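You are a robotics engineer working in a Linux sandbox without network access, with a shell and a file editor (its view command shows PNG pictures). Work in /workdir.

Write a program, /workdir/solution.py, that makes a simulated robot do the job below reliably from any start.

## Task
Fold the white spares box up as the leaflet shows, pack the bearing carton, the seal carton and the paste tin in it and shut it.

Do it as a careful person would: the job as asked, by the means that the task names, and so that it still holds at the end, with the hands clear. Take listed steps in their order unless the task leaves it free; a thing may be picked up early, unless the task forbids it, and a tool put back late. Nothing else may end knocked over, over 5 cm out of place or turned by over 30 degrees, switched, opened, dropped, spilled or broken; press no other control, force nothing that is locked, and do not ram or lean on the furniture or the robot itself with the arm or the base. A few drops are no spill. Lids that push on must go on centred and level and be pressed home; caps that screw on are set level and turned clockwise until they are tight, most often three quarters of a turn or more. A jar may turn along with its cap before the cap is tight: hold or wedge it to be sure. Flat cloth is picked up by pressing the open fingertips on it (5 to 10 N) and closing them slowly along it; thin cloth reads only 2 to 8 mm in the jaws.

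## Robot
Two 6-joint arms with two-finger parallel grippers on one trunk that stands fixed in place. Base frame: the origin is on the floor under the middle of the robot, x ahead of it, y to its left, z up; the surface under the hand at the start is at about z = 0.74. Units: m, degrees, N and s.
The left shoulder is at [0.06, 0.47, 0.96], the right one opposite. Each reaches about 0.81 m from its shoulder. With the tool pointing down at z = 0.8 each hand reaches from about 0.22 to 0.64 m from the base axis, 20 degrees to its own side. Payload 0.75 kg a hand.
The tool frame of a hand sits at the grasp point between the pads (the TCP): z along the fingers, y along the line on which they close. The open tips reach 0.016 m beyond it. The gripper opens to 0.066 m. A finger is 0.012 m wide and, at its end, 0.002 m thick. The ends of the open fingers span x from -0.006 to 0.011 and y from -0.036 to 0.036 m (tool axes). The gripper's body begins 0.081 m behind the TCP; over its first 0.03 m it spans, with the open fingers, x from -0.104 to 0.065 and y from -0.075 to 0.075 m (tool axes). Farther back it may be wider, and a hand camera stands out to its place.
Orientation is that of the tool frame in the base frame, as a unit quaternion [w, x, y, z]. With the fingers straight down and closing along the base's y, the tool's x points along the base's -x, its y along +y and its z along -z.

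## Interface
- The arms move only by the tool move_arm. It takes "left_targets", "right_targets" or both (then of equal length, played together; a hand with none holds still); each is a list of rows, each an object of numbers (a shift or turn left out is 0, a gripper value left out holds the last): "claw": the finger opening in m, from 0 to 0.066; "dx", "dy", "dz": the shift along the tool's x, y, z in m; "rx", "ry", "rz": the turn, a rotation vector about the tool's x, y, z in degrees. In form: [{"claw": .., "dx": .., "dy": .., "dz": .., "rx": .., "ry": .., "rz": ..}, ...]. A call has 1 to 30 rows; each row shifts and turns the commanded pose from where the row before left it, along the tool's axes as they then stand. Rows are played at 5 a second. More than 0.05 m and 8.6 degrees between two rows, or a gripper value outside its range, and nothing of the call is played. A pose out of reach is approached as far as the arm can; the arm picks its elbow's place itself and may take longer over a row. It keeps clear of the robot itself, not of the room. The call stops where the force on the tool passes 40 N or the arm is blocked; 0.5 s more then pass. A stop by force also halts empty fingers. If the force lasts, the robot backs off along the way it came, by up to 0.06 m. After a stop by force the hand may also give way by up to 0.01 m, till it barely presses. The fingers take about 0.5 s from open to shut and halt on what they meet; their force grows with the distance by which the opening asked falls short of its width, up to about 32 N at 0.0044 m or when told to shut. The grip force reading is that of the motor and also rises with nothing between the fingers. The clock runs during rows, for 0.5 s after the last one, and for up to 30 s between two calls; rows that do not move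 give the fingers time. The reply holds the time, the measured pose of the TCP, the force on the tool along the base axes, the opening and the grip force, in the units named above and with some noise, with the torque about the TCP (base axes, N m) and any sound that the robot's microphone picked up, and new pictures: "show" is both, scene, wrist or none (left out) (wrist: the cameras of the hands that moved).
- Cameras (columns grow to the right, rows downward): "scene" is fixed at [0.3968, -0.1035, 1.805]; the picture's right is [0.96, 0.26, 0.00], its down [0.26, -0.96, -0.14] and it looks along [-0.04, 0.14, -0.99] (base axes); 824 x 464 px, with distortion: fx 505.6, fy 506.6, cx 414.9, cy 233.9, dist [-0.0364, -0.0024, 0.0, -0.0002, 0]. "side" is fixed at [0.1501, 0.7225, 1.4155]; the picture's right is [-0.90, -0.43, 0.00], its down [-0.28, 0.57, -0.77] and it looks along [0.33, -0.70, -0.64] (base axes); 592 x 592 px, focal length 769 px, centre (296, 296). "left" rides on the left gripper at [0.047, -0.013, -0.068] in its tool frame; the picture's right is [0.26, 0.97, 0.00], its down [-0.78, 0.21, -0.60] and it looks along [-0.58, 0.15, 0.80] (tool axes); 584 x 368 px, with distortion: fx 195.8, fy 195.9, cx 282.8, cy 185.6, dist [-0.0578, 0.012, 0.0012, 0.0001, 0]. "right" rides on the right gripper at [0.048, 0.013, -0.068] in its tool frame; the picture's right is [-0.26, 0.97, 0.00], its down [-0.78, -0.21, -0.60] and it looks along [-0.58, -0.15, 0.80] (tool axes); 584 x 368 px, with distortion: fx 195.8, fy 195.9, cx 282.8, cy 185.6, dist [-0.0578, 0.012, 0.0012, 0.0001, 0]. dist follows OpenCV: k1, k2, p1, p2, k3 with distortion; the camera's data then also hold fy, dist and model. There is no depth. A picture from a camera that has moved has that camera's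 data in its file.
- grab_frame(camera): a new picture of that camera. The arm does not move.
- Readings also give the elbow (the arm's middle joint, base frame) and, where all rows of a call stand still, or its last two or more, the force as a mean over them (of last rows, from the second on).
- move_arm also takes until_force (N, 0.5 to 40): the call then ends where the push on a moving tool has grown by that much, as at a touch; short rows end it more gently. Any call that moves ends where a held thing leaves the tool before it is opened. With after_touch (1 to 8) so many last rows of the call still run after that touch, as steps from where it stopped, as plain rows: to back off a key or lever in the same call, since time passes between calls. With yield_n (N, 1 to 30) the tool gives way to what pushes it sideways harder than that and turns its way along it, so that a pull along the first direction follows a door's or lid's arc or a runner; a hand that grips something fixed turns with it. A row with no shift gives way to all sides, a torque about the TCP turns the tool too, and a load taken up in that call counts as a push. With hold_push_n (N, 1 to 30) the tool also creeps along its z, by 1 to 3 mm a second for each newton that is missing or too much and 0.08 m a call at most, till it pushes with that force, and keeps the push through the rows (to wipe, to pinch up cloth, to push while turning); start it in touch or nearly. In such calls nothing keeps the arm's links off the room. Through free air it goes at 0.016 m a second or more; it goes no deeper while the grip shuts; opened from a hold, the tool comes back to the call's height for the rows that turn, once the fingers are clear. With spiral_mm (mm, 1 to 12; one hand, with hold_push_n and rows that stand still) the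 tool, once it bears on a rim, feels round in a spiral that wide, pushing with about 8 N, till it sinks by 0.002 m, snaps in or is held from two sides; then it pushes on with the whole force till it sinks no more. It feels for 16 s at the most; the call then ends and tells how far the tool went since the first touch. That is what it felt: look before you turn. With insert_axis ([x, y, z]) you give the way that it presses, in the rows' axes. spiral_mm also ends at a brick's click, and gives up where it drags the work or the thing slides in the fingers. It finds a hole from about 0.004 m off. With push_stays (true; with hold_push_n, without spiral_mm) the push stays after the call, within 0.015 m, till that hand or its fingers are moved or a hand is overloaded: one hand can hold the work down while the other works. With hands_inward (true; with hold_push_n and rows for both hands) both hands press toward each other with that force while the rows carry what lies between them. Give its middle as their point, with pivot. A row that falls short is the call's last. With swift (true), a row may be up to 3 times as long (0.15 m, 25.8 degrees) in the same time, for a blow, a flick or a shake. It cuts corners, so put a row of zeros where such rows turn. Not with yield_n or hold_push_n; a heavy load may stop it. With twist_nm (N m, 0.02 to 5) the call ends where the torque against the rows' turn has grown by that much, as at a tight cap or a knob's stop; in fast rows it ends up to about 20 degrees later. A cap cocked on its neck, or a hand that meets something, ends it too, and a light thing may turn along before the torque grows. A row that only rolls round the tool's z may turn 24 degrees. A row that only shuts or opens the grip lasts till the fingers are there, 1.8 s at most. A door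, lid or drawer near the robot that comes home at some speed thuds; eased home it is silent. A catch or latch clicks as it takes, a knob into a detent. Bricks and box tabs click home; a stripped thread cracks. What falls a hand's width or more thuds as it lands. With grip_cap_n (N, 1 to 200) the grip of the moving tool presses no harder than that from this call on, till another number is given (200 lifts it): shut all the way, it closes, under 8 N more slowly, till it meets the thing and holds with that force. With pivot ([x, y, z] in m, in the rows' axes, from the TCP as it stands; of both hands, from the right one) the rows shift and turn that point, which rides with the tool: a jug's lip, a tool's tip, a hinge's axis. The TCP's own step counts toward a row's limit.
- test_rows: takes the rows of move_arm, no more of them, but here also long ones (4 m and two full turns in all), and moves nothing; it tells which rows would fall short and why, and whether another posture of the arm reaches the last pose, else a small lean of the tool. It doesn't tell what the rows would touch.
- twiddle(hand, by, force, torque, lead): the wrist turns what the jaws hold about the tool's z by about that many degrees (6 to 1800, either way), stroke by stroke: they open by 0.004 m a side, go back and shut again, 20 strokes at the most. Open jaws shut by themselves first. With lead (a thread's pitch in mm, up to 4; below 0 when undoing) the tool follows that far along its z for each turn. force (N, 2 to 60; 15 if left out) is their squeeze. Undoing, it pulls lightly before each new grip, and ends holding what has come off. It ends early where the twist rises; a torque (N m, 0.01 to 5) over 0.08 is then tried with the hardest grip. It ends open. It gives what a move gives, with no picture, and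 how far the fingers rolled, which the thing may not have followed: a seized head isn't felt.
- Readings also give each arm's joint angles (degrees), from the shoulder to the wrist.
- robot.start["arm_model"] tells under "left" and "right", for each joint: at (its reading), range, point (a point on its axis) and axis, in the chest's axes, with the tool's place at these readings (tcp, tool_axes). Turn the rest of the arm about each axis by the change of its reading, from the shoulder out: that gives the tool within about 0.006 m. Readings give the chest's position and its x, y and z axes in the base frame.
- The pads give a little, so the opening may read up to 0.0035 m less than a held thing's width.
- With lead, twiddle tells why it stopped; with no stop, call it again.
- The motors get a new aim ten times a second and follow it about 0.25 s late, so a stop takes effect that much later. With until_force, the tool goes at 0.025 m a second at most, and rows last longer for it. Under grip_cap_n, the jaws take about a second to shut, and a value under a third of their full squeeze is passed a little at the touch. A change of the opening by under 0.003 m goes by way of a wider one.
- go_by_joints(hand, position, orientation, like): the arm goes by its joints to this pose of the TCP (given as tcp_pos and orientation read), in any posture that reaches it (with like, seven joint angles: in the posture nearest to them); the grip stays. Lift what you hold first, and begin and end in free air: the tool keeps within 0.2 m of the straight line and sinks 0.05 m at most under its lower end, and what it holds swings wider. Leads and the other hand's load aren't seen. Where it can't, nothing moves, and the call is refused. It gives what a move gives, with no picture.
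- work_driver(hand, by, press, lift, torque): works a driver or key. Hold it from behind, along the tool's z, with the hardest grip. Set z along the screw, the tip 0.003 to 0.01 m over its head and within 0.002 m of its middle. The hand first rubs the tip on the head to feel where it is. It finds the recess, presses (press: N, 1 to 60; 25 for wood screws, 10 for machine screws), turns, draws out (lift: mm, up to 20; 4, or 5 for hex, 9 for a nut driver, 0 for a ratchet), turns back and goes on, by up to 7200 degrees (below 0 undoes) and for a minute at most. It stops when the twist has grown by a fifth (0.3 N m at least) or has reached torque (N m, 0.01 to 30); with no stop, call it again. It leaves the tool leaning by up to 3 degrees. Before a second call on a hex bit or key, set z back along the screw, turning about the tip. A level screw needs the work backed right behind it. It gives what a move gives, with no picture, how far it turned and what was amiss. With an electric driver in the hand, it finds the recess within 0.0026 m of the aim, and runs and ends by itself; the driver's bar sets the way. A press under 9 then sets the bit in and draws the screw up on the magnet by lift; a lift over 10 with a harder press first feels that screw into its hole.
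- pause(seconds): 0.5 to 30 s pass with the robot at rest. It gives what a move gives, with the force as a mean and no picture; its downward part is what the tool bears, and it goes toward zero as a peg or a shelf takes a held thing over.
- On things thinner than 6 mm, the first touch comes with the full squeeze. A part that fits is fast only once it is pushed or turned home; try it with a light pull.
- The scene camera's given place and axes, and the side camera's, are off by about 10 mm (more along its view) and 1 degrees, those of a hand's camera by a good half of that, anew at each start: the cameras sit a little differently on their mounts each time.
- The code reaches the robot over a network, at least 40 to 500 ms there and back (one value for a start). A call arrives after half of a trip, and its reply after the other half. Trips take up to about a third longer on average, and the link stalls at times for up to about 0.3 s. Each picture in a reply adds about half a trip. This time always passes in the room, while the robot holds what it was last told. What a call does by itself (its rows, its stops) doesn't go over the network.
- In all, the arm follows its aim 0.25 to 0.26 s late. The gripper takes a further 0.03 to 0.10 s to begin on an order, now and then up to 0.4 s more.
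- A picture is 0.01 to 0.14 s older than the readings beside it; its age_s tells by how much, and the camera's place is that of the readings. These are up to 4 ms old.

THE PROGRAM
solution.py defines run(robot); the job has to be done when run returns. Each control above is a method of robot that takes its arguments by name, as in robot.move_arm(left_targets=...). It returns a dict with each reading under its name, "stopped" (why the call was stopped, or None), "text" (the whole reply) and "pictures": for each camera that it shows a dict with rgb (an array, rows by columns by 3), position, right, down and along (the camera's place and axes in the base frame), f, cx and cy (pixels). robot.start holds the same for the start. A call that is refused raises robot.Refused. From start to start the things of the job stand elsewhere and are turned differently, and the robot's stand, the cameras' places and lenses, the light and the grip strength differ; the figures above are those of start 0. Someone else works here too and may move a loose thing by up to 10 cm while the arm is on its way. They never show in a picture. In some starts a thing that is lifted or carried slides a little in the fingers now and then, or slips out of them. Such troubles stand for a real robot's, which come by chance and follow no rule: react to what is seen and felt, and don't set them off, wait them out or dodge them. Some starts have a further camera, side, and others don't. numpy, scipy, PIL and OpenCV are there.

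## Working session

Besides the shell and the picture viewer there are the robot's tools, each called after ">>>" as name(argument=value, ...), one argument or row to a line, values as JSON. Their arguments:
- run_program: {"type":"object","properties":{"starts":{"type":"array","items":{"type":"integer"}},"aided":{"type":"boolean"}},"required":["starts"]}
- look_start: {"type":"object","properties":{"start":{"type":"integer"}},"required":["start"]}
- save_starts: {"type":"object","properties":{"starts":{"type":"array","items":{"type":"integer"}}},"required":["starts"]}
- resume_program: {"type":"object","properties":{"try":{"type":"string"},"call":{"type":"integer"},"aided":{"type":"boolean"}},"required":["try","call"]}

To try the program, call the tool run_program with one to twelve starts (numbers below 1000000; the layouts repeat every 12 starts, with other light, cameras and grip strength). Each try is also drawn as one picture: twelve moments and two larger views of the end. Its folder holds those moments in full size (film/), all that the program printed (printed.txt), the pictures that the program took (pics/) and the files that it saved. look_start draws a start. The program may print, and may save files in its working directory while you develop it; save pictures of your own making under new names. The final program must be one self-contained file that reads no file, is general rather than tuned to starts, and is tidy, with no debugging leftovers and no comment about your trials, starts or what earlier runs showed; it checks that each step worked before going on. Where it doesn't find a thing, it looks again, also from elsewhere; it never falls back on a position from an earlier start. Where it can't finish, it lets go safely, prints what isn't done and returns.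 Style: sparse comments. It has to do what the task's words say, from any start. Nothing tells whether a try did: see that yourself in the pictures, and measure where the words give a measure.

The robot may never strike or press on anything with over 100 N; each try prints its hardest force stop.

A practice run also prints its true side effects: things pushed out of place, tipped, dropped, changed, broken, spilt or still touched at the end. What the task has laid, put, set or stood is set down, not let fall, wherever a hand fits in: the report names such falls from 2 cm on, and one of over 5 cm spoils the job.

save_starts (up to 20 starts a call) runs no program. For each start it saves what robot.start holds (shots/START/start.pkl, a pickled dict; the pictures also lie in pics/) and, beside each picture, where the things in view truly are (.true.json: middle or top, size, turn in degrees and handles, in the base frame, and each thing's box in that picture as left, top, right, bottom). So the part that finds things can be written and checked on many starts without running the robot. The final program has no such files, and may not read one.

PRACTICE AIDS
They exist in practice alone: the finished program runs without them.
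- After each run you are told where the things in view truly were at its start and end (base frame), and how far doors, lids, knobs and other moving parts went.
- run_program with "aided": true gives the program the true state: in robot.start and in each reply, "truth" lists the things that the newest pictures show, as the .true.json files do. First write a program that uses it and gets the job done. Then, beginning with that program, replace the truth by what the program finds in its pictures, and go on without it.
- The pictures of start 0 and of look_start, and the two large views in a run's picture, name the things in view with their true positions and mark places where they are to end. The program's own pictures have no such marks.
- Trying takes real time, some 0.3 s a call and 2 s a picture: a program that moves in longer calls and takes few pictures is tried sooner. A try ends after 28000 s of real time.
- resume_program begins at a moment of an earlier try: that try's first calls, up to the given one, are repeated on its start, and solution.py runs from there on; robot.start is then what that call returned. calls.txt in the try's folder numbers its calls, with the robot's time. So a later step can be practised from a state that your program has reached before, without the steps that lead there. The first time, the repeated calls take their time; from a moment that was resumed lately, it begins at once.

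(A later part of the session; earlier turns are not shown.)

```bash
cd /workdir; ls; wc -l src/*.py; cat dev/build.py; cat solution.py
```

```text
dev
my
pics
runs
shots
solution.py
src
src_045
src_048
src_050
start0
   100 src/a_geom.py
   164 src/b_arm.py
   101 src/bb_box.py
   242 src/c_see.py
   184 src/cc_scene.py
   206 src/cd_track.py
   131 src/d_move.py
   177 src/e_plan.py
    85 src/ee_watch.py
   288 src/f_fold.py
   108 src/g_lid.py
   164 src/h_pack.py
   270 src/j_job.py
  2220 total
"""build.py [out] : src -> one file"""
import glob,re,sys
s='\n\n\n'.join(open(f).read().strip('\n') for f in sorted(glob.glob('/workdir/src/*.py')))+'\n'
s=re.sub(r'^ *self\.trace\(.*\n','',s,flags=re.M)
compile(s,'s','exec');open(sys.argv[1] if sys.argv[1:] else '/workdir/solution.py','w').write(s);print(s.count('\n'),'lines',max(map(len,s.split('\n'))))
import sys; sys.path.insert(0,'/workdir/dev')
import h
def run(robot): h.main(robot,cheat=False,full=False,faults={
 72:dict(study={1:(50,-70,8)},ferry={1:.5,3:.75,5:.9}),
 73:dict(study={2:(-20,25,0)},ferry={1:.72,3:.3,5:.6}),
 74:dict(pinch={1:(60,50,-10)},ferry={1:.62,3:.82,5:.7}),
 75:dict(stroke={1:(-30,-70,5)},shut={1:(20,50,5)},ferry={2:.68,4:.78}),
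 80:dict(study={1:(-10,-40,-5)},ferry={1:.5,3:.5,7:.6}),
 77:dict(fold_ear={2:(30,-40,0)},slide={2:(20,60,10)},roll_front={1:(-25,30,0)},ferry={1:.55,3:.8})})
```

```bash
cd /workdir; dev/a -r 051; ls runs/051_start72 runs/051_start72/film runs/051_start72/rec | head -150
```

```text
== /workdir/runs/051_start72
!INJECT study (50, -70, 8)
245 side- L -30,0,1 0 0,-60,35,60,-45 => 413,-33,3 Sn79 0.71/83 !!TRUE -1,-1,0 Efn-26 Ebn-26 #273 
451 back ear- R 0,0,1 169 40,110,8,-30,-90 => 376,-22,3 0.80/25 !!TRUE 0,0,0 Sn90 #477 
 [533] stopped in row 3 (left hand): the held thing left the tool
 [783] stopped in row 2 (right hand): the force on the tool passed its limit at 40 N (the readings are from after the stop)
784 TROUBLE a lid wing is not up (an arm was stopped in row 2 (right hand): the force on the tool passed its limit at 40 N) 0.00 ; => 442,-22,11 Wn96 0.68/61 #792 
893 lid R 0,0,1 0,5,22,-30,90 => 415,2,2 B36 L42 0.76/123 !!TRUE 0,-2,0 L38 #944 => 414,0,2 0.74/16 !!TRUE 0,-4,0 #950 
!INJECT drop 374,109,817
964 TROUBLE the paste tin is not packed (injected) 0.00 ; => 414,2,2 0.71/291 #971 
!INJECT drop 340,24,817
1013 TROUBLE the paste tin is not packed (injected) 0.00 ; => 414,2,2 0.76/294 #1020 
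FAILED pack_all: the paste tin is nowhere to be seen n=1065 t=2005 real=1231 cpu=101 Sn89 Sf89 Efn90 Eff90 Ebn91 Ebf90 F90 T85 I94 B38 L37 Wn95 Wf91 K60
== /workdir/runs/051_start73
!INJECT study (-20, 25, 0)
259 side+ R -60,10,1 0 -40,60,8,-90,45 => 383,-36,0 0.72/93 !!TRUE 0,0,0 Efn-26 #290 
 [484] stopped in row 2 (left hand): the held thing left the tool
 [593] stopped in row 2 (right hand): the held thing left the tool
 [774] stopped in row 2 (right hand): the force on the tool passed its limit at 40 N (the readings are from after the stop)
775 TROUBLE a lid wing is not up (an arm was stopped in row 2 (right hand): the force on the tool passed its limit at 40 N) 0.00 ; => 442,-22,12 Wn94 0.74/50 #784 
 [836] stopped in row 3 (right hand): the held thing left the tool
893 lid R 0,0,-1 0,5,22,-30,-90 => 416,13,2 B27 L56 0.78/108 !!TRUE 0,-2,0 B42 L38 #939 => 416,13,2 0.78/22 !!TRUE 0,-2,1 L38 #945 
!INJECT drop 483,56,814
962 TROUBLE the paste tin is not packed (injected) 0.00 ; => 416,13,2 0.78/270 !!TRUE 0,-1,0 L38 #969 
FAILED pack_all: the paste tin is nowhere to be seen n=1012 t=1850 real=1133 cpu=90 Sn89 Sf89 Efn90 Eff90 Ebn90 Ebf89 F89 T90 I89 B42 L38 Wn92 Wf91 K60
== /workdir/runs/051_start74
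!INJECT pinch (60, 50, -10)
101 TROUBLE a side is flat (MOVED) 0.00 ; => 373,-31,6 0.88/126 #109 
 [629] stopped in row 1 (right hand): the held thing left the tool
 [808] stopped in row 1 (right hand): the held thing left the tool
!INJECT drop 307,29,816
915 TROUBLE the paste tin is not packed (injected) 0.00 ; => 415,-3,2 0.69/291 #922 
FAILED pack_all: the paste tin is nowhere to be seen n=968 t=1968 real=1212 cpu=89 Sn90 Sf91 Efn90 Eff90 Ebn90 Ebf91 F89 T89 I90 B43 L39 Wn91 Wf91 K56
== /workdir/runs/051_start75
!INJECT stroke (-30, -70, 5)
121 TROUBLE no side is up (MOVED) 0.00 ; => 447,-62,-16 0.89/83 #129 
 [435] stopped in row 19 (left hand): the held thing left the tool
 [503] stopped in row 2 (right hand): the held thing left the tool
 [687] stopped in row 2 (right hand): the held thing left the tool
759 lid R 0,0,1 0,5,22,-30,-90 => 414,-14,1 B11 L74 0.67/94 !!TRUE 0,-1,0 B41 L39 #807 => 415,-16,3 0.72/12 !!TRUE 2,-3,2 L39 #813 
!INJECT drop 386,58,817
828 TROUBLE the paste tin is not packed (injected) 0.00 ; => 414,-15,2 0.71/255 !!TRUE 1,-2,1 L39 #835 
FAILED pack_all: the paste tin is nowhere to be seen n=880 t=1853 real=1130 cpu=88 Sn89 Sf89 Efn90 Eff90 Ebn90 Ebf90 F89 T87 I93 B41 L39 Wn92 Wf91 K63
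== /workdir/runs/051_start77
!INJECT fold_ear (30, -40, 0)
289 TROUBLE an ear is not in (MOVED) 0.00 ; => 390,-40,0 0.74/25 #297 
!INJECT roll_front (-25, 30, 0)
446 TROUBLE the front wall is not locked (MOVED) 0.00 ; => 387,-43,0 Sn87 0.78/126 #455 
 [471] stopped in row 1 (left hand): the held thing left the tool
!INJECT slide (20, 60, 10)
570 TROUBLE the box is not within reach (MOVED) 0.00 ; => 372,-39,-6 0.74/69 #578 
 [650] stopped in row 3 (right hand): the held thing left the tool
 [732] stopped in row 2 (right hand): the force on the tool passed its limit at 40 N (the readings are from after the stop)
 [733] stopped (right hand): the held thing left the tool
733 TROUBLE a lid wing is not up (an arm was stopped in row 2 (right hand): the force on the tool passed its limit at 40 N) 0.00 ; => 443,-20,13 Wn97 0.70/66 #741 
840 lid R 0,0,1 0,5,22,-30,-90 => 411,5,1 B59 L18 K65 0.70/100 !!TRUE 0,0,0 B42 L38 #888 => 411,6,1 Wf97 0.72/11 !!TRUE -1,0,0 L38 #894 
!INJECT drop 453,106,825
909 TROUBLE the paste tin is not packed (injected) 0.00 ; => 411,5,1 0.73/283 !!TRUE -1,-1,0 L38 Wf92 #916 
FAILED pack_all: the paste tin is nowhere to be seen n=959 t=1919 real=1185 cpu=88 Sn89 Sf89 Efn90 Eff90 Ebn91 Ebf90 F89 T87 I92 B42 L38 Wn96 Wf92 K62
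== /workdir/runs/051_start80
!INJECT study (-10, -40, -5)
!INJECT drop 547,-117,760
109 TROUBLE the bearing carton is in the way (injected) 0.00 ; 
 [110] stopped in row 5 (right hand): the force on the tool changed by as much as was asked; the commanded pose now lies on the row's line, as far along as the tool go
!INJECT drop 566,-110,763
159 TROUBLE the seal carton is in the way (injected) 0.00 ; => 385,-273,-34 0.89/368 #168 
 [214] stopped in row 7 (right hand): the held thing left the tool
215 TROUBLE the paste tin is in the way (an arm was stopped in row 7 (right hand): the held thing left the tool) 0.00 ; => 385,-273,-34 0.88/370 #222 
 [776] stopped in row 2 (left hand): the held thing left the tool
 [777] stopped (left hand): the held thing left the tool
 [942] stopped in row 3 (right hand): the held thing left the tool
 [1041] stopped in row 1 (right hand): the held thing left the tool
!INJECT drop 409,-248,786
1088 TROUBLE the seal carton is out of reach (injected) 0.00 ; => 437,-101,-10 0.73/301 #1095 
1163 lid R 0,10,1 0,5,35,0,135 => 424,-118,-11 B36 L41 0.74/129 !!TRUE 1,2,0 L37 #1213 => 425,-115,-11 0.65/0 !!TRUE 1,5,0 => 425,-115,-11 0.66/0 !!TRUE 2,5,0 => 425,-115,-11 0.64/0 !!TRUE 2,5,0 #1241
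1268 paste tin 0.89 420,-153,0 err -1,-4,0; => 425,-115,-10 0.65/209 !!TRUE 2,5,0 #1275 
1298 seal carton 0.81 389,-95,171 err 2,-3,1; => 425,-115,-11 0.65/198 !!TRUE 2,5,0 #1305 
1327 bearing carton 0.82 465,-101,170 err 2,-3,0; => 425,-114,-10 0.64/197 !!TRUE 2,5,0 #1334 
1334 lid R -1 0,0,1: !!PEEK True -2,-5,0 T91 I89 B90 L38 b3,5,0 o62 e1,4,1 F8 | L42 b-2,5,-2 o62 e-1,3,5 F6 | B88 L69 b-1,4,-1 o62 e2,-2,0 F7 | K69 b-1,4,-1 o0 e0,2,-3 F16 | B86 L70 K103 b-2,4,-1 o0 e
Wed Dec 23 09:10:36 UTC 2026
runs/051_start72:
calls.txt
ck
film
film.png
log.txt
pics
printed.txt
rec
solution.py

runs/051_start72/film:
00_0s.png
01_141s.png
02_363s.png
03_562s.png
04_835s.png
05_1023s.png
06_1155s.png
07_1373s.png
08_1590s.png
09_1794s.png
10_1889s.png
11_2005s.png

runs/051_start72/rec:
0137_peek.pk
0155_loc.pk
0159_peek.pk
0176_loc.pk
0180_peek.pk
0185_peek.pk
0205_loc.pk
0209_peek.pk
0224_loc.pk
0228_peek.pk
0245_loc.pk
0249_peek.pk
0254_peek.pk
0273_loc.pk
0278_peek.pk
0283_peek.pk
0304_loc.pk
0310_loc.pk
0314_peek.pk
0327_loc.pk
0331_peek.pk
0354_loc.pk
0360_loc.pk
0364_peek.pk
0385_loc.pk
0391_loc.pk
0395_peek.pk
0418_loc.pk
0424_loc.pk
0428_peek.pk
0451_loc.pk
0455_peek.pk
0477_loc.pk
0481_peek.pk
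0498_loc.pk
0502_peek.pk
0515_loc.pk
0519_peek.pk
0525_peek.pk
0562_loc.pk
0572_loc.pk
0576_peek.pk
0594_loc.pk
0598_peek.pk
0615_loc.pk
0619_peek.pk
0636_loc.pk
0640_peek.pk
0657_loc.pk
0661_peek.pk
0672_loc.pk
0676_peek.pk
0693_loc.pk
0697_peek.pk
0713_loc.pk
0717_peek.pk
0734_loc.pk
0738_peek.pk
0755_loc.pk
0759_peek.pk
0770_loc.pk
0774_peek.pk
0792_loc.pk
0796_peek.pk
0807_loc.pk
0811_peek.pk
0828_loc.pk
0832_peek.pk
0848_loc.pk
0853_peek.pk
0869_loc.pk
0873_peek.pk
0893_loc.pk
0898_peek.pk
0944_loc.pk
0950_loc.pk
0953_item.pk
0957_item.pk
0971_loc.pk
0974_item.pk
0978_item.pk
0991_item.pk
0997_loc.pk
1000_item.pk
1004_item.pk
1020_loc.pk
1023_item.pk
1031_item.pk
1034_item.pk
1039_item.pk
1042_item.pk
1045_item.pk
1048_item.pk
1053_item.pk
1056_item.pk
1059_item.pk
1062_item.pk
```

```bash
cd /workdir; cat src/a_geom.py src/b_arm.py src/bb_box.py
```

```text
import re
from contextlib import suppress
from functools import cache, lru_cache
from itertools import product
from typing import NamedTuple

import cv2
import numpy as np
from scipy.ndimage import map_coordinates, maximum_filter1d
from scipy.optimize import least_squares
from scipy.spatial.distance import cdist
from scipy.spatial.transform import Rotation

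inv, norm = np.linalg.inv, np.linalg.norm
MM = 1e-3
TABLE = 0.74
CARD = 0.0028


class Failed(Exception):
    pass


class Stopped(Failed):
    pass


class OutOfReach(Failed):
    pass


class Rehearsed(Exception):
    pass


# ---------------------------------------------------------------- geometry

def rot(axis, a):
    c, s = np.cos(a), np.sin(a)
    if axis == 'z':
        return np.array([[c, -s, 0], [s, c, 0], [0, 0, 1.]])
    if axis == 'y':
        return np.array([[c, 0, s], [0, 1., 0], [-s, 0, c]])
    return np.array([[1., 0, 0], [0, c, -s], [0, s, c]])


def turn(v):
    return cv2.Rodrigues(np.array(v, float))[0]


def turn_of(R):
    return Rotation.from_matrix(R).as_rotvec()


def pose(R=np.eye(3), p=(0, 0, 0)):
    T = np.eye(4)
    T[:3, :3], T[:3, 3] = R, p
    return T


def nudge(x):
    return pose(turn(x[:3]), x[3:6])


def carry(T, points):
    return np.asarray(points) @ T[:3, :3].T + T[:3, 3]


def unit(v):
    return np.asarray(v, float) / norm(v, axis=-1, keepdims=True)


def heading(degrees):
    return np.array([np.cos(np.radians(degrees)), np.sin(np.radians(degrees))])


def wrap(a):
    return (a + np.pi) % (2 * np.pi) - np.pi


def blend(A, B, s):
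    R = A[:3, :3] @ turn(s * turn_of(A[:3, :3].T @ B[:3, :3]))
    return pose(R, A[:3, 3] + s * (B[:3, 3] - A[:3, 3]))


def aim(azimuth, lean, roll):
    azimuth, lean, roll = np.radians([azimuth, lean, roll])
    return rot('z', azimuth) @ rot('y', np.pi - lean) @ rot('z', roll)


def axes(z, y):
    z = unit(z)
    x = unit(np.cross(y, z))
    return np.c_[x, np.cross(z, x), z]


def on_table(place):
    return pose(rot('z', place[2]), [place[0], place[1], TABLE])


# ---------------------------------------------------------------- arms

SIDE = {'left': 1, 'right': -1}
UPPER, CRANK, FORE, HAND = np.hypot(.3, .05955), np.arctan2(.05955, .3), .3, .19974
LOW = np.radians([-172, -100, 24, -172, -102, -172])
HIGH = np.radians([172, 68, 156, 172, 123, 172])
STIFFNESS = np.array([145, 265, 227, 70, 50, 10])
TIP = pose(p=[.0025, 0, .0155])
WIDE = 0.066


def shoulder(hand):
    return np.array([.06, .47 * SIDE[hand], .96])


def forward(hand, q):
    A = rot('z', q[0])
    B = A @ rot('y', q[1] + q[2])
    R = B @ rot('z', q[3]) @ rot('y', q[4]) @ rot('z', q[5])
    upper = (A @ rot('y', q[1] + CRANK))[:, 2]
    return pose(R, shoulder(hand) + UPPER * upper + FORE * B[:, 2] + HAND * R[:, 2])


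def inverse(hand, T):
    """Joint angles for one pose or a stack of poses."""
    x, y, z = np.moveaxis(T[..., :3, 3] - HAND * T[..., :3, 2] - shoulder(hand), -1, 0)
    bend = np.arccos(np.clip((x * x + y * y + z * z - UPPER ** 2 - FORE ** 2) / (2 * UPPER * FORE), -1, 1))
    q1, q3 = np.arctan2(y, x), bend + CRANK
    q2 = np.arctan2(np.hypot(x, y), z) - CRANK - np.arctan2(FORE * np.sin(bend), UPPER + FORE * np.cos(bend))
    c1, s1, c, s = (np.asarray(v)[..., None] for v in (np.cos(q1), np.sin(q1), np.cos(q2 + q3), np.sin(q2 + q3)))
    out, across = c1 * T[..., 0, :3] + s1 * T[..., 1, :3], c1 * T[..., 1, :3] - s1 * T[..., 0, :3]
    under, ahead = c * out - s * T[..., 2, :3], s * out + c * T[..., 2, :3]
    return np.stack([q1, q2, q3, np.arctan2(across[..., 2], under[..., 2]), np.arccos(np.clip(ahead[..., 2], -1, 1)),
                     np.arctan2(ahead[..., 1], -ahead[..., 0])], -1)


def drag(q):
    """Middle and half width of the band by which each joint trails its command."""
    rising = .85 + 1.24 * np.sin(q[1] + CRANK) + .88 * np.sin(q[1] + q[2])
    plus = np.array([-.14, .22, .03, -.17, -.2, -.13])
    minus = np.array([.15, rising, .87, .17, .25, .17])
    return np.radians(plus + minus) / 2, np.radians(minus - plus) / 2


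class Step(NamedTuple):
    """A pose of the fingertips, the opening asked for, and a force to exert at a spot of the hand."""
    pose: np.ndarray
    claw: float
    push: np.ndarray = np.zeros(3)
    spot: np.ndarray = np.zeros(3)

    def shifted(self, by):
        return self._replace(pose=pose(p=by) @ self.pose)

    def raised(self, by):
        return self.shifted([0, 0, by])

    def pressing(self, force):
        return self._replace(push=np.array([0, 0, -force]))

    def opened(self, claw):
        return self._replace(claw=claw)

    def toward(self, other, s):
        return Step(blend(self.pose, other.pose, s), other.claw, self.push + s * (other.push - self.push), other.spot)


class Arm:
    """One arm. Its poses are true poses of the point between the fingertips' ends."""

    def __init__(self, hand):
        self.hand = hand
        self.errors = np.zeros(21)
        self.mount = None
        self.command = None
        self.way = np.zeros(6)
        self.trim = np.zeros(6)
        self.step = Step(np.eye(4), WIDE)
        self.claw = WIDE
        self.ready = self.at_rest = False

    def read(self, reply):
        q = np.radians(np.delete(reply[self.hand + '_joint angles'], 2))
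        q[[0, 3, 5]] *= -SIDE[self.hand]
        miss = reply[self.hand + '_tcp_pos'] - forward(self.hand, q)[:3, 3]
        J = self.jacobian(q)
        self.q = q + J.T @ np.linalg.solve(J @ J.T + .003 * np.eye(3), miss)
        self.opening = reply[self.hand + '_opening']
        self.force = np.array(reply[self.hand + '_contact_force'])

    def jacobian(self, q, point=(0, 0, 0)):
        at = carry(forward(self.hand, q), point)
        return np.array([carry(forward(self.hand, q + d), point) - at for d in 1e-5 * np.eye(6)]).T / 1e-5

    def effort(self, q, step):
        """By how much the joints must be commanded beyond q to push as the step asks."""
        if not step.push.any():
            return np.zeros(6)
        return step.push @ self.jacobian(q, carry(TIP, step.spot)) / STIFFNESS

    def base(self, errors=None):
        foot = shoulder(self.hand)
        return pose(p=foot) @ nudge((self.errors if errors is None else errors)[6:12]) @ pose(p=-foot)

    def true(self, q, errors=None):
        e = self.errors if errors is None else errors
        q = q + e[:6]
        q[2] += .011 * np.sin(q[1] + q[2])
        return self.base(e) @ forward(self.hand, q) @ TIP @ pose(p=e[12:15])

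    def eye(self, errors=None):
        return self.mount @ nudge((self.errors if errors is None else errors)[15:])

    @property
    def tip(self):
        return self.true(self.q)

    def joints(self, T):
        read = inv(self.base()) @ T @ inv(TIP)
        for _ in range(4):
            q = inverse(self.hand, read) - self.errors[:6]
            read = forward(self.hand, q + self.errors[:6]) @ inv(self.true(q)) @ T
        return q

    def reaches(self, T):
        q = self.joints(T)
        return bool(np.all(q > LOW) and np.all(q < HIGH))

    def commands(self, steps):
        """Commanded poses that take the joints through the steps in spite of their friction."""
        at, out = self.joints(self.step.pose) if self.step.push.any() else self.q, []
        for step in steps:
            q = np.clip(self.joints(step.pose), LOW - .02, HIGH + .02)
            change, effort = q - at, self.effort(q, step)
            way = np.sign(effort) if norm(step.push) > norm(self.step.push) + 4 else self.way
            moves = (np.abs(change) > np.radians(.4 if effort.any() else .12)) | (change * way > 0)
            way = np.where(moves, np.sign(change), way)
            self.trim = self.trim * (way == self.way) * np.exp(-np.abs(change) / .2)
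            self.way, self.step, at = way, step, np.where(moves, q, at)
            middle, half = drag(q)
            if way[1] < 0 and step.push[2] < -.9 * norm(step.push):
                half[1] *= -.4
            out.append(forward(self.hand, q - middle + half * way + self.trim + effort))
        return out

    def make_up(self, share=1.):
        short = self.joints(self.step.pose) - self.q
        self.trim = np.clip(self.trim + share * short * ((short * self.way > 0) | (short * self.trim < 0)), -.016, .016)

    def row_to(self, T, claw):
        D = inv(self.command) @ T
        values = np.r_[D[:3, 3], np.degrees(turn_of(D[:3, :3]))]
        row = dict(zip(('dx', 'dy', 'dz', 'rx', 'ry', 'rz'), map(float, values.round(9))))
        self.command, claw = T, float(np.clip(claw, 0, WIDE))
        if abs(claw - self.claw) > .003:
            row['claw'] = self.claw = claw
        return row


def steps_between(A, B, shift, degrees):
    angle = np.degrees(norm(turn_of(A[:3, :3].T @ B[:3, :3])))
    return max(1, int(np.ceil(max(norm(B[:3, 3] - A[:3, 3]) / shift, angle / degrees) - 1e-6)))


# ---------------------------------------------------------------- the box

# Box frame: origin under the middle of the floor, y toward the front wall, z up; figures in mm.
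# Each panel: its parent, the middle of its crease, the way it points when flat, and its outline.
def mirrored(half):
    return half + [(-x, y) for x, y in half[::-1]]


def panel_table():
    panels = {
        'floor': (None, (0, 0), (0, 1), mirrored([(86.5, -81.5), (86.5, 81.5)])),
        'front': ('floor', (0, 81.5), (0, 1), mirrored([(86.5, 81.5), (86.5, 132.5)])),
        'top': ('front', (0, 132.5), (0, 1), mirrored([(83.3, 132.5), (83.3, 139)])),
        'inner': ('top', (0, 139), (0, 1), mirrored([(83.3, 139), (80.5, 187.3), (64, 187.3), (62, 190.3),
                                                     (32, 190.3), (30, 187.3)])),
        'back': ('floor', (0, -81.5), (0, -1), mirrored([(86.5, -133), (86.5, -81.5)])),
        'lid': ('back', (0, -133), (0, -1), mirrored([(82.7, -285.5), (82.7, -133)])),
        'tuck': ('lid', (0, -285.5), (0, -1), mirrored([(65.4, -328), (77.2, -285.5)]))}
    for m, s in ((1, '+'), (-1, '-')):
        for name, parent, (x, y), (u, v), outline in (
                ('side', 'floor', (86.5, 0), (1, 0), [(86.5, -78.5), (137, -78.5), (137, 78.5), (86.5, 78.5)]),
                ('front ear', 'side' + s, (112, 78.5), (0, 1),
                 [(89.2, 78.5), (135, 78.5), (135, 117), (125, 137), (89.2, 137)]),
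                ('back ear', 'side' + s, (112, -78.5), (0, -1),
                 [(89.2, -137), (125, -137), (135, -117), (135, -78.5), (89.2, -78.5)]),
                ('wing', 'lid', (82.7, -208), (1, 0), [(82.7, -278.5), (124.6, -262.2), (124.6, -185.5), (116.8, -170),
                                                       (106.2, -153.6), (94.7, -142.5), (82.7, -138.2)])):
            panels[name + s] = (parent, (m * x, y), (m * u, v), [(m * a, b) for a, b in outline[::m]])
    return panels


PANELS = panel_table()
UP = np.array([0, 0, 1.])


def family(name):
    return [name] + [n for child, (parent, *_) in PANELS.items() if parent == name for n in family(child)]


@cache
def crease(name):
    """Frame of a crease in the flat blank: x into the panel, y along the crease, z up."""
    _, (x, y), (u, v), _ = PANELS[name]
    return pose(rot('z', np.arctan2(v, u)), [x * MM, y * MM, CARD / 2])


@lru_cache(200)
def creased(name, angle):
    return crease(name) @ pose(rot('y', -np.radians(angle))) @ inv(crease(name))


def folded(place, angles):
    """For each panel, the motion that takes it from the flat blank to where it is."""
    frames = {None: on_table(place)}
    for name, (parent, *_) in PANELS.items():
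        frames[name] = frames[parent] @ creased(name, angles.get(name, 0))
    return frames


def slabs(place, angles, but=()):
    frames, out = folded(place, angles), []
    for name, (*_, outline) in PANELS.items():
        if name not in but:
            low, high = np.r_[np.min(outline, 0) * MM, 0], np.r_[np.max(outline, 0) * MM, CARD]
            out.append((frames[name] @ pose(p=(low + high) / 2), (high - low) / 2))
    return out


# ---------------------------------------------------------------- room for the hands

FINGER_BALLS = np.array([(0, 2, -5, 3), (0, 6, -16, 6), (0, 7, -30, 10), (-9, 11, -47, 11), (9, 11, -47, 11),
                         (-16, 13, -67, 13), (16, 13, -67, 13), (0, 14, -85, 16)]) * MM
BODY_BALLS = np.array([(x, y, -107, 13) for x in (-18, 13) for y in (-64, -32, 0, 32, 64)] + [
    (50, -13, -97, 18), (50, 13, -97, 18), (-88, 0, -143, 33), (-55, 0, -135, 24),
    (0, 0, -145, 44), (0, 0, -180, 40), (0, 0, -215, 40)]) * MM
FINGERS = 2 * len(FINGER_BALLS)
RADII = np.r_[FINGER_BALLS[:, 3], FINGER_BALLS[:, 3], BODY_BALLS[:, 3], [.04] * 6]


def balls(arm, poses, claws):
    """Joint angles, and spheres that fill fingers, hand and forearm, for a stack of tip poses."""
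    q = inverse(arm.hand, inv(arm.base()) @ poses @ inv(TIP))
    finger = FINGER_BALLS[:, :3] + np.asarray(claws)[..., None, None] * [0, .5, 0]
    body = np.broadcast_to(BODY_BALLS[:, :3], finger.shape[:-2] + (len(BODY_BALLS), 3))
    local = np.concatenate([finger, finger * [1, -1, 1], body], -2)
    centres = local @ np.swapaxes(poses[..., :3, :3], -1, -2) + poses[..., None, :3, 3]
    a, b = q[..., 0], q[..., 1] + CRANK
    elbow = shoulder(arm.hand) + UPPER * np.stack([np.cos(a) * np.sin(b), np.sin(a) * np.sin(b), np.cos(b)], -1)
    wrist, elbow = centres[..., -1:, :], carry(arm.base(), elbow)[..., None, :]
    forearm = wrist + np.linspace(.15, 1, 6)[:, None] * (elbow - wrist)
    return q - arm.errors[:6], np.concatenate([centres, forearm], -2)


def distance(points, blocks):
    best = np.full(points.shape[:-1], np.inf)
    for T, half in blocks:
        beyond = np.abs((points - T[:3, 3]) @ T[:3, :3]) - half
        best = np.minimum(best, norm(np.maximum(beyond, 0), axis=-1) + np.minimum(beyond.max(-1), 0))
    return best
```

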